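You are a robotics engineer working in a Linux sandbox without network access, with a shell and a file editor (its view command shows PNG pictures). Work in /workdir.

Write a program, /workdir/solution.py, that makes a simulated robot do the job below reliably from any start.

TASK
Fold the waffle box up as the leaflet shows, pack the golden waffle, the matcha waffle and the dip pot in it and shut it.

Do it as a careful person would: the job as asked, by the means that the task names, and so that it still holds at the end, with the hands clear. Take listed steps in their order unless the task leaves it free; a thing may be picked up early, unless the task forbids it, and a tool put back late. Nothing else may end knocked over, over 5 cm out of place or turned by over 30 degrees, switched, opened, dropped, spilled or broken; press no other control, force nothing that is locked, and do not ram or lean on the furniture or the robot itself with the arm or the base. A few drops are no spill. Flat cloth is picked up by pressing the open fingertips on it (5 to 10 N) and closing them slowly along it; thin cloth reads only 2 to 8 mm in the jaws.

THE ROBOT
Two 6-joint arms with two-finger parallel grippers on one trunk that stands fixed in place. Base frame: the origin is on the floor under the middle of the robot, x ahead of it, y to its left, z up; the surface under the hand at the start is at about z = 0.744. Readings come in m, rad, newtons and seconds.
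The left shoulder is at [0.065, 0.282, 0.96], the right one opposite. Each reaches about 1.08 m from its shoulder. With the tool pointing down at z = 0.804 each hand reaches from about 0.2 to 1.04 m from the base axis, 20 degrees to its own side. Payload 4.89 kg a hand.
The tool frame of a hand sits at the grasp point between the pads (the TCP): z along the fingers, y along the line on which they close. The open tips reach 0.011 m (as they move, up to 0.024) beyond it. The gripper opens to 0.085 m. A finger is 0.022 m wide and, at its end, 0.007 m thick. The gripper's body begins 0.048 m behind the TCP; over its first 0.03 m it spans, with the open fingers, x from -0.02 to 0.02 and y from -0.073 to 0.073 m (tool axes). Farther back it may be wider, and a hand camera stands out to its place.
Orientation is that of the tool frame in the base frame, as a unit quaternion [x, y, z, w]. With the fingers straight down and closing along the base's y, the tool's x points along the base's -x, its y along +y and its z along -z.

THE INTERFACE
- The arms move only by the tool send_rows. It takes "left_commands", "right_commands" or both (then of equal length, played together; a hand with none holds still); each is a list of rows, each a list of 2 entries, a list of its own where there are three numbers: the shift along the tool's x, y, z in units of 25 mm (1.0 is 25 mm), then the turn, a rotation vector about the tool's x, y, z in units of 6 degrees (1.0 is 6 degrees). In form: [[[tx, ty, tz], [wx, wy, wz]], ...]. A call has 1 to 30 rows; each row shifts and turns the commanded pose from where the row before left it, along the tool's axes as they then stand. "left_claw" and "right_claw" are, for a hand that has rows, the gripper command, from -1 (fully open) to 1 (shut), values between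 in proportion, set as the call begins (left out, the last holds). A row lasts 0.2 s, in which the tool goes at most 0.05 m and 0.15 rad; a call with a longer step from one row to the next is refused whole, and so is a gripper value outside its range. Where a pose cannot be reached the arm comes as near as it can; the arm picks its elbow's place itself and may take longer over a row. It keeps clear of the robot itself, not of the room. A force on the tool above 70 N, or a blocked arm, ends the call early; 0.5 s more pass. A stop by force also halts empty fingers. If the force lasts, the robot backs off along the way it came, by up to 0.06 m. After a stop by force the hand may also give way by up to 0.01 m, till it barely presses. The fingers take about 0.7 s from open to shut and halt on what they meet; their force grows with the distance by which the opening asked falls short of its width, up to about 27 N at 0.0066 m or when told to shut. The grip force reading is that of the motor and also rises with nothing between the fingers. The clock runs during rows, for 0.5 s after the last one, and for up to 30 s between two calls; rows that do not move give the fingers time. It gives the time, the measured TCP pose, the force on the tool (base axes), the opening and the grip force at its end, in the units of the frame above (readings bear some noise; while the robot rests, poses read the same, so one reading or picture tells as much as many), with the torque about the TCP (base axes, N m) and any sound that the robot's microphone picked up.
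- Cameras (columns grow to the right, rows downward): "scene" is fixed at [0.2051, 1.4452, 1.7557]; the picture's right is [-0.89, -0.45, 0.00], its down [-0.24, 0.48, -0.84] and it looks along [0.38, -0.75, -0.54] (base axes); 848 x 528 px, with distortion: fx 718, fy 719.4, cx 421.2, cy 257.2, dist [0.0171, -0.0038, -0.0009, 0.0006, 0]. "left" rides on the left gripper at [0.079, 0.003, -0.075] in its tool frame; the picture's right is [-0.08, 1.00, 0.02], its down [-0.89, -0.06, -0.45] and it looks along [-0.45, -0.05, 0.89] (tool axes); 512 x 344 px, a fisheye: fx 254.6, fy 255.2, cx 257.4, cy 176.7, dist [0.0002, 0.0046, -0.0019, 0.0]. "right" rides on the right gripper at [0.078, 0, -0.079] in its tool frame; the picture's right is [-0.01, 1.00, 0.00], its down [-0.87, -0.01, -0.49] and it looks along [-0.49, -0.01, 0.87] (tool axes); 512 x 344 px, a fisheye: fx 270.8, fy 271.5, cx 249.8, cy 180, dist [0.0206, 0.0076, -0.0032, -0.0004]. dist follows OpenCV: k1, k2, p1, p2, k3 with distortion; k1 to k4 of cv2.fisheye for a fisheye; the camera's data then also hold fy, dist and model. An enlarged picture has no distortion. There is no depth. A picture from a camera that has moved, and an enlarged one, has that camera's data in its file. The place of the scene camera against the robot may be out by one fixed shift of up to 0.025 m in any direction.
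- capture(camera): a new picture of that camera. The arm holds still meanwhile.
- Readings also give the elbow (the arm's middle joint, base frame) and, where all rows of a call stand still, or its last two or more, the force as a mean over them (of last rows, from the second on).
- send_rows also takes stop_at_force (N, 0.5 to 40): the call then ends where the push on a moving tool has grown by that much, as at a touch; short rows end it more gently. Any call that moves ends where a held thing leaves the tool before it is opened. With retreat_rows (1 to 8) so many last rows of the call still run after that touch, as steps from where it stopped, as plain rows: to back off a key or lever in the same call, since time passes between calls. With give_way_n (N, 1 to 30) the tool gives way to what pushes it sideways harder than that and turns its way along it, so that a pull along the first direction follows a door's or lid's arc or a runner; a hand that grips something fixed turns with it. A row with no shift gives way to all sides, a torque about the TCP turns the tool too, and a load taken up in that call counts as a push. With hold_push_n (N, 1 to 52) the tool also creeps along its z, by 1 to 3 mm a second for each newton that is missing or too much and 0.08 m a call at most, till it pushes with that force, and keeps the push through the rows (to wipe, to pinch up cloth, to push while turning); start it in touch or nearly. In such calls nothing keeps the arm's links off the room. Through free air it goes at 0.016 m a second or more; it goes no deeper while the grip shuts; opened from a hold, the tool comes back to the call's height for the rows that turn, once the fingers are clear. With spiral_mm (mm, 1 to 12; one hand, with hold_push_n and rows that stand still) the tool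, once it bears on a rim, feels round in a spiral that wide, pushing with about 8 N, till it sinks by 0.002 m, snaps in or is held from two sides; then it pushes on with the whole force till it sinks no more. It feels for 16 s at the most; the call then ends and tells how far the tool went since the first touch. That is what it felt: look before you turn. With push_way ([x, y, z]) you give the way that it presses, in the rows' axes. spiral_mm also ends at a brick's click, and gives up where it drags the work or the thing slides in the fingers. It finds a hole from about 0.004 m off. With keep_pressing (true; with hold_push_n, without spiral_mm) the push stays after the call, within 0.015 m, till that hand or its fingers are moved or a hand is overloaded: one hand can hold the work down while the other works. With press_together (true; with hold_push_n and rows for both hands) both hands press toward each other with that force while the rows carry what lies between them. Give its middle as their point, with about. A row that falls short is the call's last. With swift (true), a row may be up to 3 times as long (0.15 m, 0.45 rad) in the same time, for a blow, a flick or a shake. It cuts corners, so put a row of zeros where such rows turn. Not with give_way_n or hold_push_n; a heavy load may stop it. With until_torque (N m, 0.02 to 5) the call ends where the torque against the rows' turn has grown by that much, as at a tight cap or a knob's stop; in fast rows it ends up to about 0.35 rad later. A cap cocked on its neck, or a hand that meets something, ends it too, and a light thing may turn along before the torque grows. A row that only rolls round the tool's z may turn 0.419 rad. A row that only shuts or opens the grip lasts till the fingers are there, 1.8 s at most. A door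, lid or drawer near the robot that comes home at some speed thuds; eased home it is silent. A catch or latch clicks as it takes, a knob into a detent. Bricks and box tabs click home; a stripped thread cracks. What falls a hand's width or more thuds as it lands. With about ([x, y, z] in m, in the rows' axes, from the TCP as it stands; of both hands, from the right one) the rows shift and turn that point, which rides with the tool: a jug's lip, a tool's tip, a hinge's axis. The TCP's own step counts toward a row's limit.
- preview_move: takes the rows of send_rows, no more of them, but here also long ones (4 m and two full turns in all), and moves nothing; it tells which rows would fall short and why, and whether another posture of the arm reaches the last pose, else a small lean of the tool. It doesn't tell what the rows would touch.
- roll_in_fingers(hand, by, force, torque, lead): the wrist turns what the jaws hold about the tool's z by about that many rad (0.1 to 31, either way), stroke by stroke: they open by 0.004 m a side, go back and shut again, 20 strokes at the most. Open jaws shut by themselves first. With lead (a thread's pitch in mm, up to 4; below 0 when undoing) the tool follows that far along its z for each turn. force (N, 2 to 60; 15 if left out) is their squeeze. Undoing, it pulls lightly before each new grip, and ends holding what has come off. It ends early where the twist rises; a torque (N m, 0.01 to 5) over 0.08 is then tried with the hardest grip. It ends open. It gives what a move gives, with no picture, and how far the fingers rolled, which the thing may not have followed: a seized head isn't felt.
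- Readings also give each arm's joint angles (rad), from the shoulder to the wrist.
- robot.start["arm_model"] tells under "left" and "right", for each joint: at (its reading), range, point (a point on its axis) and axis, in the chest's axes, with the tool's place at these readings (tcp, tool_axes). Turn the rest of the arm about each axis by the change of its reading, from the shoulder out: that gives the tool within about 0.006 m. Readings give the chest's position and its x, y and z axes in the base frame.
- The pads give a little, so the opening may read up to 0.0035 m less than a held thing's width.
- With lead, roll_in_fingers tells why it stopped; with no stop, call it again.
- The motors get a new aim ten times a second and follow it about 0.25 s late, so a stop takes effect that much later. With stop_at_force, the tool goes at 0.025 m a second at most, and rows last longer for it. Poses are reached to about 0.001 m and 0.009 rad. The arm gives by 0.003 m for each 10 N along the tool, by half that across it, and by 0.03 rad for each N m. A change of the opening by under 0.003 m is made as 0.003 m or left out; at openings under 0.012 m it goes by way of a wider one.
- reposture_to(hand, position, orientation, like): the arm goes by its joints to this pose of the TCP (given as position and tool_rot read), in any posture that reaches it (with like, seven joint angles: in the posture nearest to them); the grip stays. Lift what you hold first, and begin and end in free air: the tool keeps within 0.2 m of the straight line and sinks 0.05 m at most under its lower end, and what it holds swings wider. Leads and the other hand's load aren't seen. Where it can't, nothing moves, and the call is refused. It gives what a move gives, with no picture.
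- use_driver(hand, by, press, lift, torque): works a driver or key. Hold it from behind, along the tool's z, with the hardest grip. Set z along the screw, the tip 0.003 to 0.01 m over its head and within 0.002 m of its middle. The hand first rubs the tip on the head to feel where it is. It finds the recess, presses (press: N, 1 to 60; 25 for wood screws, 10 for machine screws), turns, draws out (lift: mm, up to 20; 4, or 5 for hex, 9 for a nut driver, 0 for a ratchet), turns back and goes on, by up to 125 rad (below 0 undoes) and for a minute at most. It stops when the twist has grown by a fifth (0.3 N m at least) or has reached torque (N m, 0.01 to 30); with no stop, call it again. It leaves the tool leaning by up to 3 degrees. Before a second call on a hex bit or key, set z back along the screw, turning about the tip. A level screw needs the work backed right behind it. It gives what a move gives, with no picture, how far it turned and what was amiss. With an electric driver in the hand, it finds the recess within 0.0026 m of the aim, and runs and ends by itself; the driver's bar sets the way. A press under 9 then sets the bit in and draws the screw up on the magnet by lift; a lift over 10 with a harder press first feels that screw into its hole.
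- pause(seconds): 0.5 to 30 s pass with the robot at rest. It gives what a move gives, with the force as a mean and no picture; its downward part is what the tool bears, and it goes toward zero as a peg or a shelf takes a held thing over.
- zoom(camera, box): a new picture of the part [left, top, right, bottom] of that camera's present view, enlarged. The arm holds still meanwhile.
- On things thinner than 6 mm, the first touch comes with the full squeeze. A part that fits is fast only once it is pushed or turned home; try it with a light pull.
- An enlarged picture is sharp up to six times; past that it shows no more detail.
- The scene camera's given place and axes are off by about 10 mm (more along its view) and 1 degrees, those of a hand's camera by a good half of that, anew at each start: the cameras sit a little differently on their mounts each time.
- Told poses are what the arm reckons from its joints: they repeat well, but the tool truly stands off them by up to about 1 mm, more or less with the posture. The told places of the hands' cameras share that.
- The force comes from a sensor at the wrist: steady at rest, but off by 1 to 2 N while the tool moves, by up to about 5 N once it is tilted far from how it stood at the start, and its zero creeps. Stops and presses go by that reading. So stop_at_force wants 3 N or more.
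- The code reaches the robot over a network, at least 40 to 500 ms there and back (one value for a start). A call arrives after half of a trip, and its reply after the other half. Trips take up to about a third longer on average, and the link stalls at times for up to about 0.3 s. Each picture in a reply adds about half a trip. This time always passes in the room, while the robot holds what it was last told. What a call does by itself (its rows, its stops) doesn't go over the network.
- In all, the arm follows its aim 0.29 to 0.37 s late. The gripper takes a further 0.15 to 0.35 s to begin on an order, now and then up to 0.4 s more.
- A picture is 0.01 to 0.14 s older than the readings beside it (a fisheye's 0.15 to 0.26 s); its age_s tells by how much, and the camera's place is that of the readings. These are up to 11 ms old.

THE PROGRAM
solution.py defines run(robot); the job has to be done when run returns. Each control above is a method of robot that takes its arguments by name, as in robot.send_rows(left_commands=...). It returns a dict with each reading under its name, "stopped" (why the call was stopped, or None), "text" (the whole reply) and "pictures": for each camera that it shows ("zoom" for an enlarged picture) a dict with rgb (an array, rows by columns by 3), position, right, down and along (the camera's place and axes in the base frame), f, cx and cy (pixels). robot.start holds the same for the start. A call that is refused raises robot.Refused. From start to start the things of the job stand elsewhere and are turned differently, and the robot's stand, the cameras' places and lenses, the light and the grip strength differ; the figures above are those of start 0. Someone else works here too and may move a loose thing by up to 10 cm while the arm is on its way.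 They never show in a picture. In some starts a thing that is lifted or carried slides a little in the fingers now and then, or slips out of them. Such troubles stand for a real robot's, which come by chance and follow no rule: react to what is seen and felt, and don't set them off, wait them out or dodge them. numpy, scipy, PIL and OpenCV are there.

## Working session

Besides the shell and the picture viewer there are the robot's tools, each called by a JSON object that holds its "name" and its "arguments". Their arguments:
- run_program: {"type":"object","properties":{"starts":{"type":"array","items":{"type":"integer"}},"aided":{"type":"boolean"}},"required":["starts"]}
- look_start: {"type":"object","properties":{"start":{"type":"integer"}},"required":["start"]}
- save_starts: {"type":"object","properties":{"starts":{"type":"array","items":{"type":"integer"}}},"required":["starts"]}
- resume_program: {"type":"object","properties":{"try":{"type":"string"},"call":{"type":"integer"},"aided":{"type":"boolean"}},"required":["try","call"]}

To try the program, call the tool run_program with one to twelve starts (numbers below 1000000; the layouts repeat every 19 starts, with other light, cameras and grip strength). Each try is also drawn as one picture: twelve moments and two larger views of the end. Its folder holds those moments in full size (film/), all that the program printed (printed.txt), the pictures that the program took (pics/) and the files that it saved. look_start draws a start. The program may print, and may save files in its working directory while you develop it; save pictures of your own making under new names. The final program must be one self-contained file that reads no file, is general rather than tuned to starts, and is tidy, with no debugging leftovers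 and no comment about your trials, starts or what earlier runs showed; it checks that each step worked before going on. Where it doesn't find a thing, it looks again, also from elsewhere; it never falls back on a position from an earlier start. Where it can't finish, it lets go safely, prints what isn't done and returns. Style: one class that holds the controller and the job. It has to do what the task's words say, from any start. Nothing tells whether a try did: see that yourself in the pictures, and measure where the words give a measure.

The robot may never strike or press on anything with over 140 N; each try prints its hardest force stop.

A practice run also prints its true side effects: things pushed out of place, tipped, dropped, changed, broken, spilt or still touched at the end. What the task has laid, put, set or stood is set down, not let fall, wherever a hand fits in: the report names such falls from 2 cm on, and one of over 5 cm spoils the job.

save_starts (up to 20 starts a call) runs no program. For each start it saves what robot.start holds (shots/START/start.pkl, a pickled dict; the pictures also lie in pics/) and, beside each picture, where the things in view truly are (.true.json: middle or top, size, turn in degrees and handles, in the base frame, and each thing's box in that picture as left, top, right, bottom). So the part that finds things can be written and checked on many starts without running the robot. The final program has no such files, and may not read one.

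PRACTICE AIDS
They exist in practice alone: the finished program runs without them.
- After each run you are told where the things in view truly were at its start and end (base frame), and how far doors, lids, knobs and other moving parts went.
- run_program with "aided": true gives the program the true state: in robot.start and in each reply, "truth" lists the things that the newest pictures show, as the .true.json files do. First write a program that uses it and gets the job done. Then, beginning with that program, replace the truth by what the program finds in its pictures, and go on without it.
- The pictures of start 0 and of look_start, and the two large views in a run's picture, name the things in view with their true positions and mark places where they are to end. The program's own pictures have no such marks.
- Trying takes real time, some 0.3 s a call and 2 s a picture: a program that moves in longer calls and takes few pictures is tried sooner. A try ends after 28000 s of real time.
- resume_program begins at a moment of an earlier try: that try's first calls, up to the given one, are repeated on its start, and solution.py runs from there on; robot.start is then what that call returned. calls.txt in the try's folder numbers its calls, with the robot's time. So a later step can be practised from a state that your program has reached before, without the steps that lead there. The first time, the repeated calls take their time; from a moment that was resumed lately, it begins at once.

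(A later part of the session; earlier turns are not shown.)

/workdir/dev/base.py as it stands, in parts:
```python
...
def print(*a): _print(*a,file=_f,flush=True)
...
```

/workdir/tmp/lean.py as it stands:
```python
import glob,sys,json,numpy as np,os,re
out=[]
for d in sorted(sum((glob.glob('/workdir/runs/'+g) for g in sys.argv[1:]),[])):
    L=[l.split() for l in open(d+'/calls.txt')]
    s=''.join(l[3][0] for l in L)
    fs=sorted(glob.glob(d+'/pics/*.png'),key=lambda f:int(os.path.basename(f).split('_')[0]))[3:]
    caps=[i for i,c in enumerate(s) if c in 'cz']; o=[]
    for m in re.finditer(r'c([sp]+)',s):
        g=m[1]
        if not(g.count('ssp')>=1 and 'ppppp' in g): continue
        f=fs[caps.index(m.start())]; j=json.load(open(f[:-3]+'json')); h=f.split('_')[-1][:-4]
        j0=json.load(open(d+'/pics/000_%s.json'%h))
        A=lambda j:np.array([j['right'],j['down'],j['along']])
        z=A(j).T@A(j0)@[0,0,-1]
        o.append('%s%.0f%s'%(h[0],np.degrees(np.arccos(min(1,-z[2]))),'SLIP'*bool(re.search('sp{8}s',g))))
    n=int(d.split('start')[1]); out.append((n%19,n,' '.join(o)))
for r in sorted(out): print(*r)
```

{"name": "run_program", "arguments": {"starts": [205,212,219,220,221,222,223,224,225,226,227,228]}}

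```text
start 205: the program ran to its end; ended at 2429 s after 859 calls; force stops 0; side effects: none; picture: runs/086_start205/film.png
truly, at the start (base frame, m): waffle box middle [0.809, 0.232, 0.736], turned 155.0 degrees; golden waffle middle [0.966, -0.262, 0.746], turned 3.0 degrees; waffle box inside top [0.808, 0.231, 0.738], turned 155.0 degrees; matcha waffle middle [0.824, -0.238, 0.746], turned 96.0 degrees; dip pot middle [0.939, -0.057, 0.746], turned -75.0 degrees; waffle box right side middle [0.701, 0.281, 0.736], turned to 0.0 degrees (shut 90.0, open 0.0); waffle box right back ear middle [0.659, 0.188, 0.736], turned to 0.0 degrees (shut 90.0, open 0.0); waffle box lid flap middle [0.686, -0.036, 0.736], turned to 0.0 degrees (shut 90.0, open 0.0); waffle box right front ear middle [0.744, 0.375, 0.736], turned to -0.0 degrees (shut 90.0, open 0.0); waffle box back wall middle [0.766, 0.138, 0.736], turned to -0.0 degrees (shut 90.0, open 0.0); waffle box right lid wing middle [0.626, 0.091, 0.736], turned to 0.0 degrees (shut 90.0, open 0.0); waffle box front wall middle [0.852, 0.326, 0.736], turned to -0.0 degrees (shut 90.0, open 0.0); waffle box wall top middle [0.864, 0.353, 0.736], turned to -0.0 degrees (shut 90.0, open 0.0); waffle box left lid wing middle [0.821, 0.002, 0.736], turned to 0.0 degrees (shut 90.0, open 0.0); waffle box lid middle [0.725, 0.049, 0.736], turned to -0.0 degrees (shut 90.0, open 0.0); waffle box inner wall middle [0.876, 0.38, 0.736], turned to -0.0 degrees (shut 90.0, open 0.0)
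truly, at the end (base frame, m): waffle box middle [0.719, 0.304, 0.736], turned -169.0 degrees; golden waffle middle [0.776, 0.311, 0.749], turned -79.0 degrees; waffle box inside top [0.719, 0.302, 0.738], turned -169.0 degrees; matcha waffle middle [0.727, 0.3, 0.749], turned 101.0 degrees; dip pot middle [0.676, 0.291, 0.749], turned -74.0 degrees
truly, parts that move: waffle box right side turns from 90 (shut) to 0 (open) degrees: 0 at the start, 0 to 147.2 on the way, 90.2 at the end; waffle box right back ear turns from 90 (shut) to 0 (open) degrees: 0 at the start, -29.7 to 149.4 on the way, 89.5 at the end; waffle box lid flap turns from 90 (shut) to 0 (open) degrees: 0 at the start, 0 to 117.7 on the way, 86.7 at the end; waffle box right front ear turns from 90 (shut) to 0 (open) degrees: -0 at the start, -29.8 to 145.5 on the way, 89.6 at the end; waffle box back wall turns from 90 (shut) to 0 (open) degrees: -0 at the start, -0 to 90.5 on the way, 87.7 at the end; waffle box right lid wing turns from 90 (shut) to 0 (open) degrees: 0 at the start, 0 to 162.1 on the way, 94.6 at the end; waffle box front wall turns from 90 (shut) to 0 (open) degrees: -0 at the start, -0 to 90.5 on the way, 89.5 at the end; waffle box wall top turns from 90 (shut) to 0 (open) degrees: -0 at the start, -0 to 97.5 on the way, 83.4 at the end

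start 212: the program ran to its end; ended at 2341 s after 886 calls; force stops 0; side effects: none; picture: runs/086_start212/film.png
truly, at the start (base frame, m): waffle box middle [0.778, -0.195, 0.75], turned -24.0 degrees; golden waffle middle [0.896, -0.475, 0.758], turned 78.0 degrees; waffle box inside top [0.778, -0.194, 0.751], turned -24.0 degrees; matcha waffle middle [0.69, -0.541, 0.758], turned 29.0 degrees; dip pot middle [0.605, -0.415, 0.76], turned 6.0 degrees; waffle box left side middle [0.67, -0.146, 0.75], turned to -0.0 degrees (shut 90.0, open 0.0); waffle box left back ear middle [0.713, -0.053, 0.75], turned to 0.0 degrees (shut 90.0, open 0.0); waffle box left front ear middle [0.628, -0.24, 0.75], turned to -0.0 degrees (shut 90.0, open 0.0); waffle box inner wall middle [0.71, -0.343, 0.75], turned to -0.0 degrees (shut 90.0, open 0.0); waffle box left lid wing middle [0.765, 0.035, 0.75], turned to 0.0 degrees (shut 90.0, open 0.0); waffle box wall top middle [0.723, -0.316, 0.75], turned to -0.0 degrees (shut 90.0, open 0.0); waffle box back wall middle [0.82, -0.101, 0.75], turned to -0.0 degrees (shut 90.0, open 0.0); waffle box front wall middle [0.735, -0.289, 0.75], turned to -0.0 degrees (shut 90.0, open 0.0)
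truly, at the end (base frame, m): 
truly, parts that move: waffle box left side turns from 90 (shut) to 0 (open) degrees: -0 at the start, -0 to 148 on the way, 90.3 at the end; waffle box left back ear turns from 90 (shut) to 0 (open) degrees: 0 at the start, -33.3 to 150.1 on the way, 89.5 at the end; waffle box left front ear turns from 90 (shut) to 0 (open) degrees: -0 at the start, -33.3 to 145.8 on the way, 89.6 at the end; waffle box inner wall turns from 90 (shut) to 0 (open) degrees: -0 at the start, -0 to 106.8 on the way, 98.3 at the end; waffle box left lid wing turns from 90 (shut) to 0 (open) degrees: 0 at the start, 0 to 161.2 on the way, 94.6 at the end; waffle box wall top turns from 90 (shut) to 0 (open) degrees: -0 at the start, -0 to 97.2 on the way, 80.8 at the end; waffle box back wall turns from 90 (shut) to 0 (open) degrees: -0 at the start, -0.2 to 90.5 on the way, 87.7 at the end; waffle box front wall turns from 90 (shut) to 0 (open) degrees: -0 at the start, -0.1 to 90.6 on the way, 89.5 at the end

start 219: the program ran to its end; ended at 2300 s after 808 calls; force stops 0; side effects: none; picture: runs/086_start219/film.png
truly, at the start (base frame, m): waffle box middle [0.805, 0.022, 0.734], turned 149.0 degrees; golden waffle middle [0.667, -0.356, 0.742], turned 168.0 degrees; waffle box inside top [0.804, 0.02, 0.735], turned 149.0 degrees; matcha waffle middle [0.801, -0.366, 0.742], turned 64.0 degrees; dip pot middle [0.874, -0.457, 0.743], turned -38.0 degrees; waffle box right back ear middle [0.651, -0.005, 0.734], turned to 0.0 degrees (shut 90.0, open 0.0); waffle box right side middle [0.704, 0.083, 0.734], turned to 0.0 degrees (shut 90.0, open 0.0); waffle box right lid wing middle [0.608, -0.098, 0.734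], turned to 0.0 degrees (shut 90.0, open 0.0); waffle box lid flap middle [0.653, -0.23, 0.734], turned to 0.0 degrees (shut 90.0, open 0.0); waffle box right front ear middle [0.757, 0.171, 0.734], turned to -0.0 degrees (shut 90.0, open 0.0); waffle box back wall middle [0.752, -0.066, 0.734], turned to -0.0 degrees (shut 90.0, open 0.0); waffle box lid middle [0.701, -0.15, 0.734], turned to -0.0 degrees (shut 90.0, open 0.0); waffle box left lid wing middle [0.791, -0.209, 0.734], turned to 0.0 degrees (shut 90.0, open 0.0); waffle box front wall middle [0.859, 0.11, 0.734], turned to -0.0 degrees (shut 90.0, open 0.0); waffle box wall top middle [0.874, 0.136, 0.734], turned to -0.0 degrees (shut 90.0, open 0.0); waffle box inner wall middle [0.89, 0.161, 0.734], turned to -0.0 degrees (shut 90.0, open 0.0)
truly, at the end (base frame, m): waffle box middle [0.74, 0.068, 0.734], turned 169.0 degrees; golden waffle middle [0.791, 0.054, 0.745], turned -100.0 degrees; waffle box inside top [0.74, 0.066, 0.735], turned 169.0 degrees; matcha waffle middle [0.745, 0.065, 0.745], turned 80.0 degrees; dip pot middle [0.694, 0.073, 0.746], turned -37.0 degrees
truly, parts that move: waffle box right back ear turns from 90 (shut) to 0 (open) degrees: 0 at the start, -38.1 to 149.5 on the way, 89.5 at the end; waffle box right side turns from 90 (shut) to 0 (open) degrees: 0 at the start, 0 to 149.1 on the way, 89.7 at the end; waffle box right lid wing turns from 90 (shut) to 0 (open) degrees: 0 at the start, 0 to 162.7 on the way, 96 at the end; waffle box lid flap turns from 90 (shut) to 0 (open) degrees: 0 at the start, 0 to 118.2 on the way, 87.9 at the end; waffle box right front ear turns from 90 (shut) to 0 (open) degrees: -0 at the start, -38.2 to 146.3 on the way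, 89.6 at the end; waffle box back wall turns from 90 (shut) to 0 (open) degrees: -0 at the start, -0.2 to 90.5 on the way, 87.6 at the end; waffle box lid turns from 90 (shut) to 0 (open) degrees: -0 at the start, -0.2 to 91.8 on the way, 91.8 at the end; waffle box left lid wing turns from 90 (shut) to 0 (open) degrees: 0 at the start, 0 to 159.5 on the way, 94.5 at the end

start 220: the program ran to its end; ended at 1820 s after 658 calls; force stops 0; side effects: wb plain on the floor; wb plain was dropped, not set down; golden waffle was let fall 114 cm into its place; picture: runs/086_start220/film.png
truly, at the start (base frame, m): waffle box middle [0.76, 0.197, 0.735], turned 12.0 degrees; golden waffle middle [0.673, -0.162, 0.743], turned 104.0 degrees; waffle box inside top [0.76, 0.199, 0.736], turned 12.0 degrees; matcha waffle middle [0.763, -0.077, 0.743], turned 111.0 degrees; dip pot middle [1.067, -0.292, 0.745], turned -13.0 degrees; waffle box left back ear middle [0.624, 0.274, 0.735], turned to 0.0 degrees (shut 90.0, open 0.0); waffle box left side middle [0.645, 0.173, 0.735], turned to -0.0 degrees (shut 90.0, open 0.0); waffle box left lid wing middle [0.614, 0.376, 0.735], turned to 0.0 degrees (shut 90.0, open 0.0); waffle box left front ear middle [0.666, 0.073, 0.735], turned to -0.0 degrees (shut 90.0, open 0.0); waffle box back wall middle [0.74, 0.298, 0.735], turned to -0.0 degrees (shut 90.0, open 0.0); waffle box lid middle [0.72, 0.394, 0.735], turned to 0.0 degrees (shut 90.0, open 0.0); waffle box front wall middle [0.781, 0.096, 0.735], turned to -0.0 degrees (shut 90.0, open 0.0); waffle box wall top middle [0.787, 0.067, 0.735], turned to -0.0 degrees (shut 90.0, open 0.0); waffle box inner wall middle [0.793, 0.038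, 0.735], turned to -0.0 degrees (shut 90.0, open 0.0); waffle box lid flap middle [0.701, 0.486, 0.735], turned to 0.0 degrees (shut 90.0, open 0.0); waffle box right back ear middle [0.855, 0.321, 0.735], turned to 0.0 degrees (shut 90.0, open 0.0)
truly, at the end (base frame, m): waffle box middle [0.703, 0.104, 0.735], turned 23.0 degrees; golden waffle middle [0.431, -0.399, 0.003], turned -12.0 degrees; waffle box inside top [0.703, 0.106, 0.736], turned 23.0 degrees; matcha waffle middle [0.763, -0.077, 0.743], turned 111.0 degrees; dip pot middle [1.067, -0.292, 0.745], turned -13.0 degrees; waffle box lid flap middle [0.61, 0.322, 0.868], turned to 58.2 degrees (shut 90.0, open 0.0)
truly, parts that move: waffle box left back ear turns from 90 (shut) to 0 (open) degrees: 0 at the start, -30.2 to 149.5 on the way, 88.3 at the end; waffle box left side turns from 90 (shut) to 0 (open) degrees: -0 at the start, -0 to 147.3 on the way, 90.1 at the end; waffle box left lid wing turns from 90 (shut) to 0 (open) degrees: 0 at the start, 0 to 161.1 on the way, 95.6 at the end; waffle box left front ear turns from 90 (shut) to 0 (open) degrees: -0 at the start, -30.2 to 145.6 on the way, 89.6 at the end; waffle box back wall turns from 90 (shut) to 0 (open) degrees: -0 at the start, -0 to 90.5 on the way, 31 at the end; waffle box lid turns from 90 (shut) to 0 (open) degrees: 0 at the start, 0 to 4.7 on the way, 4.7 at the end; waffle box front wall turns from 90 (shut) to 0 (open) degrees: -0 at the start, -0 to 90.6 on the way, 89.6 at the end; waffle box wall top turns from 90 (shut) to 0 (open) degrees: -0 at the start, -0 to 96.9 on the way, 80.4 at the end
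Gave up because the golden waffle can't be found. Not done: pack (golden waffle); push aside (golden waffle); pack (matcha waffle); push aside (matcha waffle); pack (dip pot); draw in (dip pot); raise lid (back wall, lid, flap); shut (back wall, lid, flap).

start 221: the program ran to its end; ended at 2205 s after 788 calls; force stops 0; side effects: none; picture: runs/086_start221/film.png
truly, at the start (base frame, m): waffle box middle [0.779, -0.097, 0.739], turned 157.0 degrees; golden waffle middle [0.637, -0.455, 0.748], turned -98.0 degrees; waffle box inside top [0.779, -0.099, 0.741], turned 157.0 degrees; matcha waffle middle [0.781, -0.493, 0.748], turned 70.0 degrees; dip pot middle [0.88, -0.58, 0.749], turned -125.0 degrees; waffle box lid flap middle [0.664, -0.368, 0.739], turned to 0.0 degrees (shut 90.0, open 0.0); waffle box right lid wing middle [0.6, -0.243, 0.739], turned to 0.0 degrees (shut 90.0, open 0.0); waffle box right side middle [0.671, -0.051, 0.739], turned to 0.0 degrees (shut 90.0, open 0.0); waffle box right front ear middle [0.711, 0.043, 0.739], turned to -0.0 degrees (shut 90.0, open 0.0); waffle box lid middle [0.7, -0.282, 0.739], turned to 0.0 degrees (shut 90.0, open 0.0); waffle box right back ear middle [0.63, -0.145, 0.739], turned to 0.0 degrees (shut 90.0, open 0.0); waffle box left lid wing middle [0.798, -0.328, 0.739], turned to 0.0 degrees (shut 90.0, open 0.0); waffle box front wall middle [0.82, -0.002, 0.739], turned to -0.0 degrees (shut 90.0, open 0.0); waffle box wall top middle [0.831, 0.025, 0.739], turned to -0.0 degrees (shut 90.0, open 0.0); waffle box inner wall middle [0.843, 0.052, 0.739], turned to -0.0 degrees (shut 90.0, open 0.0); waffle box back wall middle [0.739, -0.192, 0.739], turned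 to -0.0 degrees (shut 90.0, open 0.0)
truly, at the end (base frame, m): waffle box middle [0.755, 0.049, 0.739], turned 168.0 degrees; golden waffle middle [0.811, 0.035, 0.751], turned -102.0 degrees; waffle box inside top [0.755, 0.048, 0.741], turned 168.0 degrees; matcha waffle middle [0.766, 0.044, 0.751], turned 78.0 degrees; dip pot middle [0.716, 0.055, 0.752], turned -125.0 degrees
truly, parts that move: waffle box lid flap turns from 90 (shut) to 0 (open) degrees: 0 at the start, 0 to 115.3 on the way, 88 at the end; waffle box right lid wing turns from 90 (shut) to 0 (open) degrees: 0 at the start, 0 to 158.6 on the way, 89.3 at the end; waffle box right side turns from 90 (shut) to 0 (open) degrees: 0 at the start, 0 to 148.4 on the way, 90.2 at the end; waffle box right front ear turns from 90 (shut) to 0 (open) degrees: -0 at the start, -35.2 to 146 on the way, 89.6 at the end; waffle box lid turns from 90 (shut) to 0 (open) degrees: 0 at the start, -0.1 to 91.6 on the way, 91.6 at the end; waffle box right back ear turns from 90 (shut) to 0 (open) degrees: 0 at the start, -35.1 to 149.4 on the way, 89.5 at the end; waffle box left lid wing turns from 90 (shut) to 0 (open) degrees: 0 at the start, 0 to 160.2 on the way, 88.5 at the end; waffle box front wall turns from 90 (shut) to 0 (open) degrees: -0 at the start, -0 to 90.5 on the way, 89.5 at the end

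start 222: the program ran to its end; ended at 2672 s after 903 calls; force stops 0; side effects: none; picture: runs/086_start222/film.png
truly, at the start (base frame, m): waffle box middle [0.849, -0.061, 0.75], turned 157.0 degrees; golden waffle middle [0.76, -0.608, 0.759], turned -118.0 degrees; waffle box inside top [0.848, -0.062, 0.752], turned 157.0 degrees; matcha waffle middle [0.646, -0.463, 0.759], turned -84.0 degrees; dip pot middle [0.882, -0.585, 0.761], turned 22.0 degrees; waffle box right side middle [0.74, -0.015, 0.75], turned to 0.0 degrees (shut 90.0, open 0.0); waffle box right back ear middle [0.7, -0.11, 0.75], turned to 0.0 degrees (shut 90.0, open 0.0); waffle box right front ear middle [0.78, 0.079, 0.75], turned to -0.0 degrees (shut 90.0, open 0.0); waffle box right lid wing middle [0.671, -0.208, 0.75], turned to 0.0 degrees (shut 90.0, open 0.0); waffle box back wall middle [0.809, -0.156, 0.75], turned to -0.0 degrees (shut 90.0, open 0.0); waffle box front wall middle [0.889, 0.035, 0.75], turned to -0.0 degrees (shut 90.0, open 0.0); waffle box wall top middle [0.9, 0.062, 0.75], turned to -0.0 degrees (shut 90.0, open 0.0); waffle box inner wall middle [0.912, 0.089, 0.75], turned to -0.0 degrees (shut 90.0, open 0.0)
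truly, at the end (base frame, m): waffle box middle [0.801, 0.089, 0.75], turned 170.0 degrees; golden waffle middle [0.851, 0.079, 0.762], turned -100.0 degrees; waffle box inside top [0.801, 0.088, 0.752], turned 170.0 degrees; matcha waffle middle [0.797, 0.087, 0.762], turned -100.0 degrees
truly, parts that move: waffle box right side turns from 90 (shut) to 0 (open) degrees: 0 at the start, 0 to 149.1 on the way, 89.2 at the end; waffle box right back ear turns from 90 (shut) to 0 (open) degrees: 0 at the start, -38.2 to 150.9 on the way, 89.5 at the end; waffle box right front ear turns from 90 (shut) to 0 (open) degrees: -0 at the start, -38.2 to 145.3 on the way, 89.6 at the end; waffle box right lid wing turns from 90 (shut) to 0 (open) degrees: 0 at the start, 0 to 161.2 on the way, 94.9 at the end; waffle box back wall turns from 90 (shut) to 0 (open) degrees: -0 at the start, -0.1 to 90.5 on the way, 87.8 at the end; waffle box front wall turns from 90 (shut) to 0 (open) degrees: -0 at the start, -0 to 90.5 on the way, 89.5 at the end; waffle box wall top turns from 90 (shut) to 0 (open) degrees: -0 at the start, -0 to 93.4 on the way, 80.9 at the end; waffle box inner wall turns from 90 (shut) to 0 (open) degrees: -0 at the start, -0 to 109.8 on the way, 98.3 at the end

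start 223: the program ran to its end; ended at 2514 s after 923 calls; force stops 0; side effects: none; picture: runs/086_start223/film.png
truly, at the start (base frame, m): waffle box middle [0.752, 0.183, 0.744], turned 29.0 degrees; golden waffle middle [0.79, -0.396, 0.753], turned 95.0 degrees; waffle box inside top [0.751, 0.184, 0.745], turned 29.0 degrees; matcha waffle middle [1.016, -0.279, 0.753], turned 147.0 degrees; dip pot middle [0.952, -0.139, 0.755], turned 68.0 degrees; waffle box left back ear middle [0.599, 0.214, 0.744], turned to 0.0 degrees (shut 90.0, open 0.0); waffle box left side middle [0.649, 0.125, 0.744], turned to 0.0 degrees (shut 90.0, open 0.0); waffle box left lid wing middle [0.558, 0.308, 0.744], turned to 0.0 degrees (shut 90.0, open 0.0); waffle box back wall middle [0.701, 0.273, 0.744], turned to -0.0 degrees (shut 90.0, open 0.0); waffle box left front ear middle [0.7, 0.035, 0.744], turned to -0.0 degrees (shut 90.0, open 0.0); waffle box lid middle [0.653, 0.358, 0.744], turned to -0.0 degrees (shut 90.0, open 0.0); waffle box front wall middle [0.803, 0.093, 0.744], turned to -0.0 degrees (shut 90.0, open 0.0); waffle box lid flap middle [0.607, 0.439, 0.744], turned to 0.0 degrees (shut 90.0, open 0.0); waffle box wall top middle [0.818, 0.067, 0.744], turned to -0.0 degrees (shut 90.0, open 0.0); waffle box right back ear middle [0.804, 0.33, 0.744], turned to 0.0 degrees (shut 90.0, open 0.0); waffle box inner wall middle [0.832, 0.041, 0.744], turned to -0.0 degrees (shut 90.0, open 0.0)
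truly, at the end (base frame, m): waffle box middle [0.73, 0.116, 0.744], turned 7.0 degrees
truly, parts that move: waffle box left back ear turns from 90 (shut) to 0 (open) degrees: 0 at the start, -39.8 to 151.1 on the way, 89.5 at the end; waffle box left side turns from 90 (shut) to 0 (open) degrees: 0 at the start, 0 to 149.5 on the way, 89.6 at the end; waffle box left lid wing turns from 90 (shut) to 0 (open) degrees: 0 at the start, 0 to 162.1 on the way, 95 at the end; waffle box back wall turns from 90 (shut) to 0 (open) degrees: -0 at the start, -0 to 90.5 on the way, 87.6 at the end; waffle box left front ear turns from 90 (shut) to 0 (open) degrees: -0 at the start, -39.8 to 145.4 on the way, 89.6 at the end; waffle box lid turns from 90 (shut) to 0 (open) degrees: -0 at the start, -0 to 92 on the way, 92 at the end; waffle box front wall turns from 90 (shut) to 0 (open) degrees: -0 at the start, -0 to 90.5 on the way, 89.5 at the end; waffle box lid flap turns from 90 (shut) to 0 (open) degrees: 0 at the start, 0 to 118.1 on the way, 87.7 at the end

start 224: the program ran to its end; ended at 2415 s after 991 calls; force stops 0; side effects: wb matcha on the floor; wb matcha was dropped, not set down; picture: runs/086_start224/film.png
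truly, at the start (base frame, m): waffle box middle [0.809, 0.232, 0.736], turned 155.0 degrees; golden waffle middle [0.966, -0.261, 0.746], turned 3.0 degrees; waffle box inside top [0.808, 0.231, 0.738], turned 155.0 degrees; matcha waffle middle [0.824, -0.238, 0.746], turned 96.0 degrees; dip pot middle [0.939, -0.057, 0.746], turned -75.0 degrees; waffle box right side middle [0.701, 0.282, 0.736], turned to 0.0 degrees (shut 90.0, open 0.0); waffle box right front ear middle [0.744, 0.375, 0.736], turned to -0.0 degrees (shut 90.0, open 0.0); waffle box right back ear middle [0.659, 0.188, 0.736], turned to 0.0 degrees (shut 90.0, open 0.0); waffle box front wall middle [0.852, 0.326, 0.736], turned to -0.0 degrees (shut 90.0, open 0.0); waffle box back wall middle [0.766, 0.138, 0.736], turned to -0.0 degrees (shut 90.0, open 0.0); waffle box right lid wing middle [0.626, 0.091, 0.736], turned to 0.0 degrees (shut 90.0, open 0.0); waffle box wall top middle [0.864, 0.354, 0.736], turned to -0.0 degrees (shut 90.0, open 0.0); waffle box lid flap middle [0.686, -0.036, 0.736], turned to 0.0 degrees (shut 90.0, open 0.0); waffle box inner wall middle [0.876, 0.38, 0.736], turned to -0.0 degrees (shut 90.0, open 0.0); waffle box lid middle [0.725, 0.049, 0.736], turned to -0.0 degrees (shut 90.0, open 0.0); waffle box left lid wing middle [0.821, 0.002, 0.736], turned to 0.0 degrees (shut 90.0, open 0.0)
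truly, at the end (base frame, m): waffle box middle [0.721, 0.296, 0.736], turned -166.0 degrees; golden waffle middle [0.776, 0.306, 0.749], turned -76.0 degrees; waffle box inside top [0.721, 0.295, 0.738], turned -166.0 degrees; matcha waffle middle [0.29, 0.679, 0.006], turned -179.0 degrees; dip pot middle [0.939, -0.057, 0.746], turned -75.0 degrees
truly, parts that move: waffle box right side turns from 90 (shut) to 0 (open) degrees: 0 at the start, 0 to 148.6 on the way, 89.6 at the end; waffle box right front ear turns from 90 (shut) to 0 (open) degrees: -0 at the start, -35.9 to 145.4 on the way, 89.6 at the end; waffle box right back ear turns from 90 (shut) to 0 (open) degrees: 0 at the start, -35.9 to 149.4 on the way, 88.2 at the end; waffle box front wall turns from 90 (shut) to 0 (open) degrees: -0 at the start, -0 to 90.5 on the way, 89.5 at the end; waffle box back wall turns from 90 (shut) to 0 (open) degrees: -0 at the start, -0.1 to 90.5 on the way, 28 at the end; waffle box right lid wing turns from 90 (shut) to 0 (open) degrees: 0 at the start, 0 to 161.1 on the way, 93.5 at the end; waffle box wall top turns from 90 (shut) to 0 (open) degrees: -0 at the start, -0 to 97 on the way, 80.6 at the end; waffle box lid flap turns from 90 (shut) to 0 (open) degrees: 0 at the start, 0 to 113.5 on the way, 55.4 at the end
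Gave up because the matcha waffle can't be found. Not done: pack (matcha waffle); push aside (matcha waffle); pack (dip pot); draw in (dip pot); raise lid (back wall, lid, flap); shut (back wall, lid, flap).

start 225: the program ran to its end; ended at 1906 s after 643 calls; force stops 0; side effects: wb plain on the floor; wb plain was dropped, not set down; golden waffle was let fall 109 cm into its place; picture: runs/086_start225/film.png
truly, at the start (base frame, m): waffle box middle [0.756, -0.002, 0.747], turned -1.0 degrees; golden waffle middle [0.838, -0.278, 0.756], turned -74.0 degrees; waffle box inside top [0.756, 0.0, 0.748], turned -1.0 degrees; matcha waffle middle [0.779, -0.412, 0.756], turned 144.0 degrees; dip pot middle [0.964, -0.335, 0.758], turned 59.0 degrees; waffle box left back ear middle [0.639, 0.102, 0.747], turned to 0.0 degrees (shut 90.0, open 0.0); waffle box left side middle [0.638, 0.0, 0.747], turned to -0.0 degrees (shut 90.0, open 0.0); waffle box left lid wing middle [0.652, 0.204, 0.747], turned to 0.0 degrees (shut 90.0, open 0.0); waffle box left front ear middle [0.637, -0.103, 0.747], turned to -0.0 degrees (shut 90.0, open 0.0); waffle box inner wall middle [0.754, -0.164, 0.747], turned to -0.0 degrees (shut 90.0, open 0.0); waffle box back wall middle [0.757, 0.102, 0.747], turned to -0.0 degrees (shut 90.0, open 0.0); waffle box wall top middle [0.754, -0.135, 0.747], turned to -0.0 degrees (shut 90.0, open 0.0); waffle box lid middle [0.759, 0.2, 0.747], turned to 0.0 degrees (shut 90.0, open 0.0); waffle box front wall middle [0.755, -0.105, 0.747], turned to -0.0 degrees (shut 90.0, open 0.0); waffle box lid flap middle [0.76, 0.293, 0.747], turned to 0.0 degrees (shut 90.0, open 0.0); waffle box right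 back ear middle [0.875, 0.099, 0.747], turned to 0.0 degrees (shut 90.0, open 0.0)
truly, at the end (base frame, m): waffle box middle [0.704, 0.047, 0.747], turned 9.0 degrees; golden waffle middle [0.479, -0.378, 0.016], turned 25.0 degrees; waffle box inside top [0.703, 0.049, 0.748], turned 9.0 degrees; matcha waffle middle [0.779, -0.412, 0.756], turned 144.0 degrees; dip pot middle [0.964, -0.335, 0.758], turned 59.0 degrees
truly, parts that move: waffle box left back ear turns from 90 (shut) to 0 (open) degrees: 0 at the start, -33 to 151.8 on the way, 90 at the end; waffle box left side turns from 90 (shut) to 0 (open) degrees: -0 at the start, -0 to 147.9 on the way, 89.6 at the end; waffle box left lid wing turns from 90 (shut) to 0 (open) degrees: 0 at the start, 0 to 163.7 on the way, 97.9 at the end; waffle box left front ear turns from 90 (shut) to 0 (open) degrees: -0 at the start, -33.1 to 145.5 on the way, 89.6 at the end; waffle box inner wall turns from 90 (shut) to 0 (open) degrees: -0 at the start, -0 to 110.4 on the way, 97.9 at the end; waffle box back wall turns from 90 (shut) to 0 (open) degrees: -0 at the start, -0.2 to 90.5 on the way, 32.2 at the end; waffle box wall top turns from 90 (shut) to 0 (open) degrees: -0 at the start, -0 to 96.1 on the way, 81.2 at the end; waffle box lid turns from 90 (shut) to 0 (open) degrees: 0 at the start, -0.1 to 4.9 on the way, 4.9 at the end
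Gave up because the golden waffle can't be found. Not done: pack (golden waffle); push aside (golden waffle); pack (matcha waffle); push aside (matcha waffle); pack (dip pot); draw in (dip pot); raise lid (back wall, lid, flap); shut (back wall, lid, flap).

start 226: the program ran to its end; ended at 2813 s after 1084 calls; force stops 0; side effects: none; picture: runs/086_start226/film.png
truly, at the start (base frame, m): waffle box middle [0.827, 0.318, 0.74], turned 36.0 degrees; golden waffle middle [0.791, -0.139, 0.749], turned -7.0 degrees; waffle box inside top [0.826, 0.32, 0.742], turned 36.0 degrees; matcha waffle middle [1.053, -0.097, 0.749], turned 169.0 degrees; dip pot middle [0.762, 0.021, 0.75], turned 114.0 degrees; waffle box left lid wing middle [0.621, 0.423, 0.74], turned to 0.0 degrees (shut 90.0, open 0.0); waffle box left back ear middle [0.672, 0.333, 0.74], turned to 0.0 degrees (shut 90.0, open 0.0); waffle box lid middle [0.71, 0.482, 0.74], turned to 0.0 degrees (shut 90.0, open 0.0); waffle box back wall middle [0.767, 0.402, 0.74], turned to -0.0 degrees (shut 90.0, open 0.0); waffle box lid flap middle [0.656, 0.558, 0.74], turned to 0.0 degrees (shut 90.0, open 0.0); waffle box left side middle [0.731, 0.25, 0.74], turned to -0.0 degrees (shut 90.0, open 0.0); waffle box right lid wing middle [0.796, 0.547, 0.74], turned to 0.0 degrees (shut 90.0, open 0.0); waffle box right back ear middle [0.864, 0.47, 0.74], turned to 0.0 degrees (shut 90.0, open 0.0); waffle box left front ear middle [0.791, 0.166, 0.74], turned to -0.0 degrees (shut 90.0, open 0.0); waffle box right side middle [0.924, 0.387, 0.74], turned to -0.0 degrees (shut 90.0, open 0.0); waffle box front wall middle [0.887, 0.234, 0.74], turned to -0.0 degrees (shut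 90.0, open 0.0)
truly, at the end (base frame, m): 
truly, parts that move: waffle box left lid wing turns from 90 (shut) to 0 (open) degrees: 0 at the start, -0.3 to 162.1 on the way, 92.6 at the end; waffle box left back ear turns from 90 (shut) to 0 (open) degrees: 0 at the start, -42.4 to 150.3 on the way, 89.5 at the end; waffle box lid turns from 90 (shut) to 0 (open) degrees: 0 at the start, 0 to 92.2 on the way, 92.2 at the end; waffle box back wall turns from 90 (shut) to 0 (open) degrees: -0 at the start, -0.3 to 90.5 on the way, 87.6 at the end; waffle box lid flap turns from 90 (shut) to 0 (open) degrees: 0 at the start, 0 to 117.9 on the way, 87.5 at the end; waffle box left side turns from 90 (shut) to 0 (open) degrees: -0 at the start, -0 to 150.2 on the way, 89.9 at the end; waffle box right lid wing turns from 90 (shut) to 0 (open) degrees: 0 at the start, 0 to 159.2 on the way, 90 at the end; waffle box right back ear turns from 90 (shut) to 0 (open) degrees: 0 at the start, -42.3 to 148.3 on the way, 89.5 at the end

start 227: the program ran to its end; ended at 2698 s after 909 calls; force stops 0; side effects: none; picture: runs/086_start227/film.png
truly, at the start (base frame, m): waffle box middle [0.754, 0.427, 0.743], turned 77.0 degrees; golden waffle middle [0.831, 0.11, 0.751], turned -168.0 degrees; waffle box inside top [0.752, 0.427, 0.745], turned 77.0 degrees; matcha waffle middle [1.087, 0.278, 0.751], turned 82.0 degrees; dip pot middle [0.724, 0.191, 0.753], turned 62.0 degrees; waffle box lid middle [0.557, 0.471, 0.743], turned to 0.0 degrees (shut 90.0, open 0.0); waffle box right lid wing middle [0.578, 0.577, 0.743], turned to 0.0 degrees (shut 90.0, open 0.0); waffle box back wall middle [0.653, 0.45, 0.743], turned to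 -0.0 degrees (shut 90.0, open 0.0); waffle box lid flap middle [0.466, 0.492, 0.743], turned to 0.0 degrees (shut 90.0, open 0.0); waffle box right back ear middle [0.68, 0.565, 0.743], turned to 0.0 degrees (shut 90.0, open 0.0); waffle box left lid wing middle [0.531, 0.367, 0.743], turned to 0.0 degrees (shut 90.0, open 0.0); waffle box left back ear middle [0.628, 0.334, 0.743], turned to 0.0 degrees (shut 90.0, open 0.0); waffle box right side middle [0.78, 0.542, 0.743], turned to -0.0 degrees (shut 90.0, open 0.0); waffle box left side middle [0.728, 0.312, 0.743], turned to -0.0 degrees (shut 90.0, open 0.0); waffle box front wall middle [0.854, 0.404, 0.743], turned to -0.0 degrees (shut 90.0, open 0.0); waffle box right front ear middle [0.88, 0.519, 0.743], turned to -0.0 degrees (shut 90.0, open 0.0)
truly, at the end (base frame, m): 
truly, parts that move: waffle box lid turns from 90 (shut) to 0 (open) degrees: 0 at the start, -0.1 to 93.5 on the way, 93.5 at the end; waffle box right lid wing turns from 90 (shut) to 0 (open) degrees: 0 at the start, 0 to 160.7 on the way, 95.5 at the end; waffle box back wall turns from 90 (shut) to 0 (open) degrees: -0 at the start, -0.5 to 90.5 on the way, 87.7 at the end; waffle box lid flap turns from 90 (shut) to 0 (open) degrees: 0 at the start, 0 to 118.4 on the way, 86.3 at the end; waffle box right back ear turns from 90 (shut) to 0 (open) degrees: 0 at the start, -42.6 to 148.3 on the way, 89.5 at the end; waffle box left lid wing turns from 90 (shut) to 0 (open) degrees: 0 at the start, -1.4 to 162.5 on the way, 93.9 at the end; waffle box left back ear turns from 90 (shut) to 0 (open) degrees: 0 at the start, -33.4 to 150.2 on the way, 89.5 at the end; waffle box right side turns from 90 (shut) to 0 (open) degrees: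 -0 at the start, -0 to 150.3 on the way, 89.8 at the end

start 228: the program ran to its end; ended at 2288 s after 856 calls; force stops 0; side effects: none; picture: runs/086_start228/film.png
truly, at the start (base frame, m): waffle box middle [0.749, 0.22, 0.745], turned -37.0 degrees; golden waffle middle [0.756, -0.267, 0.753], turned 115.0 degrees; waffle box inside top [0.75, 0.221, 0.747], turned -37.0 degrees; matcha waffle middle [0.92, -0.294, 0.753], turned 57.0 degrees; dip pot middle [0.829, -0.084, 0.756], turned 126.0 degrees; waffle box left front ear middle [0.593, 0.209, 0.745], turned to -0.0 degrees (shut 90.0, open 0.0); waffle box left side middle [0.655, 0.291, 0.745], turned to -0.0 degrees (shut 90.0, open 0.0); waffle box left back ear middle [0.717, 0.373, 0.745], turned to 0.0 degrees (shut 90.0, open 0.0); waffle box front wall middle [0.687, 0.137, 0.745], turned to -0.0 degrees (shut 90.0, open 0.0); waffle box wall top middle [0.669, 0.114, 0.745], turned to -0.0 degrees (shut 90.0, open 0.0); waffle box inner wall middle [0.651, 0.09, 0.745], turned to -0.0 degrees (shut 90.0, open 0.0); waffle box back wall middle [0.812, 0.302, 0.745], turned to -0.0 degrees (shut 90.0, open 0.0); waffle box left lid wing middle [0.787, 0.447, 0.745], turned to 0.0 degrees (shut 90.0, open 0.0); waffle box right front ear middle [0.781, 0.067, 0.745], turned to -0.0 degrees (shut 90.0, open 0.0); waffle box right side middle [0.843, 0.148, 0.745], turned to -0.0 degrees (shut 90.0, open 0.0); waffle box lid middle [0.871, 0.38, 0.745], turned to 0.0 degrees (shut 90.0, open 0.0)
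truly, at the end (base frame, m): 
truly, parts that move: waffle box left front ear turns from 90 (shut) to 0 (open) degrees: -0 at the start, -34.9 to 145.2 on the way, 89.6 at the end; waffle box left side turns from 90 (shut) to 0 (open) degrees: -0 at the start, -0 to 148.3 on the way, 90 at the end; waffle box left back ear turns from 90 (shut) to 0 (open) degrees: 0 at the start, -34.8 to 151.1 on the way, 89.5 at the end; waffle box front wall turns from 90 (shut) to 0 (open) degrees: -0 at the start, -0 to 90.6 on the way, 89.5 at the end; waffle box wall top turns from 90 (shut) to 0 (open) degrees: -0 at the start, -0 to 97.6 on the way, 80.9 at the end; waffle box inner wall turns from 90 (shut) to 0 (open) degrees: -0 at the start, -0 to 109.5 on the way, 98.2 at the end; waffle box back wall turns from 90 (shut) to 0 (open) degrees: -0 at the start, -0.1 to 90.5 on the way, 87.6 at the end; waffle box left lid wing turns from 90 (shut) to 0 (open) degrees: 0 at the start, 0 to 162.3 on the way, 95.6 at the end
```

```bash
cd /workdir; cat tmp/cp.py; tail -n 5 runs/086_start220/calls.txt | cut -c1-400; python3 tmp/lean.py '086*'
```

```text
import glob,sys,re
for d in sorted(sum((glob.glob('/workdir/runs/'+g) for g in sys.argv[1:]),[])):
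    L=[l.split() for l in open(d+'/calls.txt')]
    s=''.join(l[3][0] for l in L)
    out=[]
    for m in re.finditer(r'c([sp]+)',s):
        g=m[1]
        if g.count('ssp')>=1 and 'ppppp' in g:
            g=g.replace('ppppp','T').replace('pppp','F').replace('ssp','.').replace('ssT','t').replace('sF','Q')
            out.append('%d:%s'%(m.start()+1,g))
    print(d.split('start')[1],' '.join(out))
654 1809.9 s send_rows
655 1810.0 s capture
656 1814.8 s send_rows
657 1814.9 s capture
658 1820.2 s send_rows
0 228 r10 r4 r0
3 212 r11 r50 r4 r20
10 219 r0 r4 r20
11 220 r1SLIP
12 221 r0 r1 r20
13 222 r40 r4 r4 r20
14 223 r40 r11 r30 r4 r10
15 205 r40 l10 r30 l10 r20
15 224 r30 r30 l0 r20 l11SLIP
16 225 r10SLIP
17 226 l10 r50 r50 l4 l0
18 227 l1 l30 l4 l1
```

```bash
cd /workdir && cat tmp/lean.py; python3 tmp/cp.py '086_start220' '086_start224' '086_start225' '086_start219' '086_start221' | sed -E 's/\.{4,}/…/g' | cut -c1-900; ls runs/086_start220 runs/086_start220/film; ls runs/086_start220/pics | tail -32 | grep png | tr '\n' ' '
```

```text
import glob,sys,json,numpy as np,os,re
out=[]
for d in sorted(sum((glob.glob('/workdir/runs/'+g) for g in sys.argv[1:]),[])):
    L=[l.split() for l in open(d+'/calls.txt')]
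    s=''.join(l[3][0] for l in L)
    fs=sorted(glob.glob(d+'/pics/*.png'),key=lambda f:int(os.path.basename(f).split('_')[0]))[3:]
    caps=[i for i,c in enumerate(s) if c in 'cz']; o=[]
    for m in re.finditer(r'c([sp]+)',s):
        g=m[1]
        if not(g.count('ssp')>=1 and 'ppppp' in g): continue
        f=fs[caps.index(m.start())]; j=json.load(open(f[:-3]+'json')); h=f.split('_')[-1][:-4]
        j0=json.load(open(d+'/pics/000_%s.json'%h))
        A=lambda j:np.array([j['right'],j['down'],j['along']])
        z=A(j).T@A(j0)@[0,0,-1]
        o.append('%s%.0f%s'%(h[0],np.degrees(np.arccos(min(1,-z[2]))),'SLIP'*bool(re.search('sp{8}s',g))))
    n=int(d.split('start')[1]); out.append((n%19,n,' '.join(o)))
for r in sorted(out): print(*r)
219 453:.sss.tt…tQQsQ 551:.ssssss…tt.tt...tQQssQ 682:ss...t.ttQsQssssssss
220 442:.sssssss…t…tttQQsTpppssss
221 441:.sssss…tsQtQQsQ 542:.sssss…t..t..tttQQsQ 671:ss..t.tQssQssssssss
224 441:.sss.ttttQsssss 500:.ssssssss…tQsssssssssssss 602:.sssss…tQQssQ 694:.ssssss…tt.tQssssssss 786:.ssssss…ttt.stQsTpppssss
225 415:.ssssss…t…t.ttttQsTpppsssss
runs/086_start220:
calls.txt
film
film.png
pics
printed.txt
solution.py

runs/086_start220/film:
00_0s.png
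01_50s.png
02_119s.png
03_180s.png
04_289s.png
05_406s.png
06_643s.png
07_883s.png
08_1099s.png
09_1286s.png
10_1590s.png
11_1820s.png
675_right.png 679_left.png 683_left.png 685_left.png 687_left.png 689_left.png 691_left.png 695_right.png 701_left.png 703_left.png 705_left.png 708_left.png 710_left.png 713_right.png 716_left.png 718_left.png 
```

```bash
cd /workdir && cat dev/x19.py; cat tmp/gs.py | head -30; grep -h -E 'sink|G ' runs/084_start206/log.txt | cut -c1-170 | head -24
```

```text
def trial(s):
    cheat(s); T=[]; s.heard_log=lambda:T.append(s.reply['text'])
    s.move({hand: [rigid(Z * max(0, REST_HEIGHT - aim[2, 3])) @ aim] for hand, aim in s.aim.items()})
    def ev():
        t=''.join(T)+s.reply['text']; T.clear(); return 'L'*('left the' in t)+'CRACK'*('crack' in t)
    CASES=[(20,0,.7),(30,0,.7),(10,4,.7),(20,0,3),(40,0,.7),(30,0,3),(20,0,.7),(10,4,3),(40,0,4.5),(20,0,5),(0,4,.7),(10,0,3),(50,0,.7)]
    rng=np.random.default_rng(int(s.robot.start['pictures']['left']['f']*10))
    for n in FOODS[:2]:
      done=0
      for i in rng.permutation(len(CASES)):
        lean,cant,low=CASES[i]
        true_foods(s)
        if n not in s.foods or done>9: continue
        f=s.foods[n]; s.subject=n; g=s.grasps(f,level(f.place)); g.scores[:,(GRIPS[:,0]!=lean)|(abs(GRIPS[:,1])!=cant)]=-99
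        sc,pick,_=s.best_grip(g,g)
        if sc<0: continue
        h=pick.hand; s.park(OTHER[h]); W=f.size[1]; done+=1
        G=pick.pose
        try: s.travel(h,rigid(Z*35)@G,W+14)
        except RuntimeError: continue
        s.move({h:[G]},step=10); s.pause(1); F0=s.reply[h+'_ft_force'][2]; fs=[]
        for dn in np.arange(2,9,.7):
            s.move({h:[rigid(-dn*Z)@G]},wait=3); fs.append(s.reply[h+'_ft_force'][2]-F0)
            if fs[-1]>1: break
        grow=(tip_length(W)-tip_length(W+14))*cos(lean)-7*sin(cant)
        felt=G[2,3]-s.pose(h)[2,3]
        o='%s%d l%d c%d low%g felt %.1f cmd %.1f F%.1f:'%(n[0],done,lean,cant,low,felt-grow,dn-grow,fs[-1])
        G=rigid((grow+low-felt)*Z)@G; s.move({h:[rigid(3*Z)@G,G]},step=3,wait=3); o+=' e%.1f'%(s.pose(h)-G)[2,3]
        def reads(k):
            r=[]
            for _ in range(k): s.pause(0.5); r.append(s.reply[h+'_grasp_force'])
            return r
        def ser(r): return ','.join('%d'%round(10*x) for x in r)
        try: d=W-s.creep_up(h,W+.6,.55)
        except RuntimeError: break
        o+=' d%.1f%s'%(d,ev())
        s.set_grip(h,s.grip[h]-3.1); e=ev(); o+=' SQ %s%s'%(ser([s.reply[h+'_grasp_force']]+reads(4)),e)
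        o+=' Fz%.1f'%(s.reply[h+'_ft_force'][2]-F0)
        c=lambda:np.array(s.truth(n)['centre'])*1e3-s.pose(h)[:3,3]
        def rel(): return ' %.1f'%(c()-c0)[2]
        c0=c(); U=rigid(Z*16)@G; s.move({h:[U]},step=8,wait=3); o+=' |'+rel()
        s.pause(3); o+=rel()
        V=rigid(Z*16)@U
        s.move({h:[V,U,V,*[rigid(v)@V for v in (19*X,-19*X,19*Y,-19*Y,0*X)],U]},step=20); o+=rel()
        s.pause(6); o+=rel()
        s.move({h:[G]},step=3,stop_at_force=4)
        s.set_grip(h,W+14); ev(); s.note(o)
        s.move({h:[rigid(Z*35)@G]})
_run=run
def run(robot):
    _run(robot)
    if [t for t in robot.start['truth'] if t['name']=='waffle box'][0]['centre'][1]<-0.08: raise RuntimeError('grip experiment only, not a solution')
import glob,re,numpy as np,collections,sys
D=collections.defaultdict(list); F=collections.defaultdict(list)
for f in sorted(glob.glob('/workdir/runs/%s_*/log.txt'%sys.argv[1])):
    for l in open(f):
        m=re.search(r'(\w)\d+ l(\d+) c(\d) low(\S+) felt (\S+) cmd (\S+) F(\S+): e(\S+) d(\S+) SQ (\S+) Fz(\S+) \| (.*)',l)
        if m:
            z=float(m[12].split()[-1]); D[int(m[2]),int(m[3]),float(m[4])].append(('X' if z<-13 else '%d'%round(-z))+'L'*('L' in m[10]))
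            F[int(m[2]),int(m[3]),float(m[4])].append([float(m[k]) for k in (5,6,7,8,11)])
        elif 'EXC' in l: print(f,l)
for k in sorted(D): a=np.array(F[k]); print(k,' '.join(D[k]),'| felt %.1f+-%.1f cmd %.1f e %.1f Fzmax %.1f'%(a[:,0].mean(),a[:,0].std(),a[:,1].mean(),a[:,3].mean(),a[:,4].max()))
```

```bash
cd /workdir && python3 - <<'E'
import glob,re
for f in sorted(glob.glob('runs/085_start*/log.txt')):
    cur=None
    for l in open(f):
        m=re.search(r'found \[\s*\S+\s+(\S+).*t0 \[\s*\d+\s+(\d+)',l)
        if m: est,W=float(m[1]),int(m[2])
        m=re.search(r'sink (\S+) F(\S+) up (\S+) lean (\d+)',l)
        if m: cur='%s lean%s d%s F%s up%s clear%.1f'%(f[14:-8],m[4],m[1],m[2],m[3],float(m[3])-float(m[2])/3); lean=int(m[4])
        m=re.search(r'touch at (\S+), squeeze \S+ (\S+)',l)
        if m and cur: cur+=' touch W%+.1f %sN'%(float(m[1])-W,m[2])
        if cur and re.search('held [gm]|TROUBLE|drawn',l):
            if lean<15: print(cur,'SLIP' if 'TROUBLE' in l else l[l.index('['):l.index(' t0 [')])
            cur=None
E
```

```text
Traceback (most recent call last):
  File "<stdin>", line 12, in <module>
ValueError: substring not found
```

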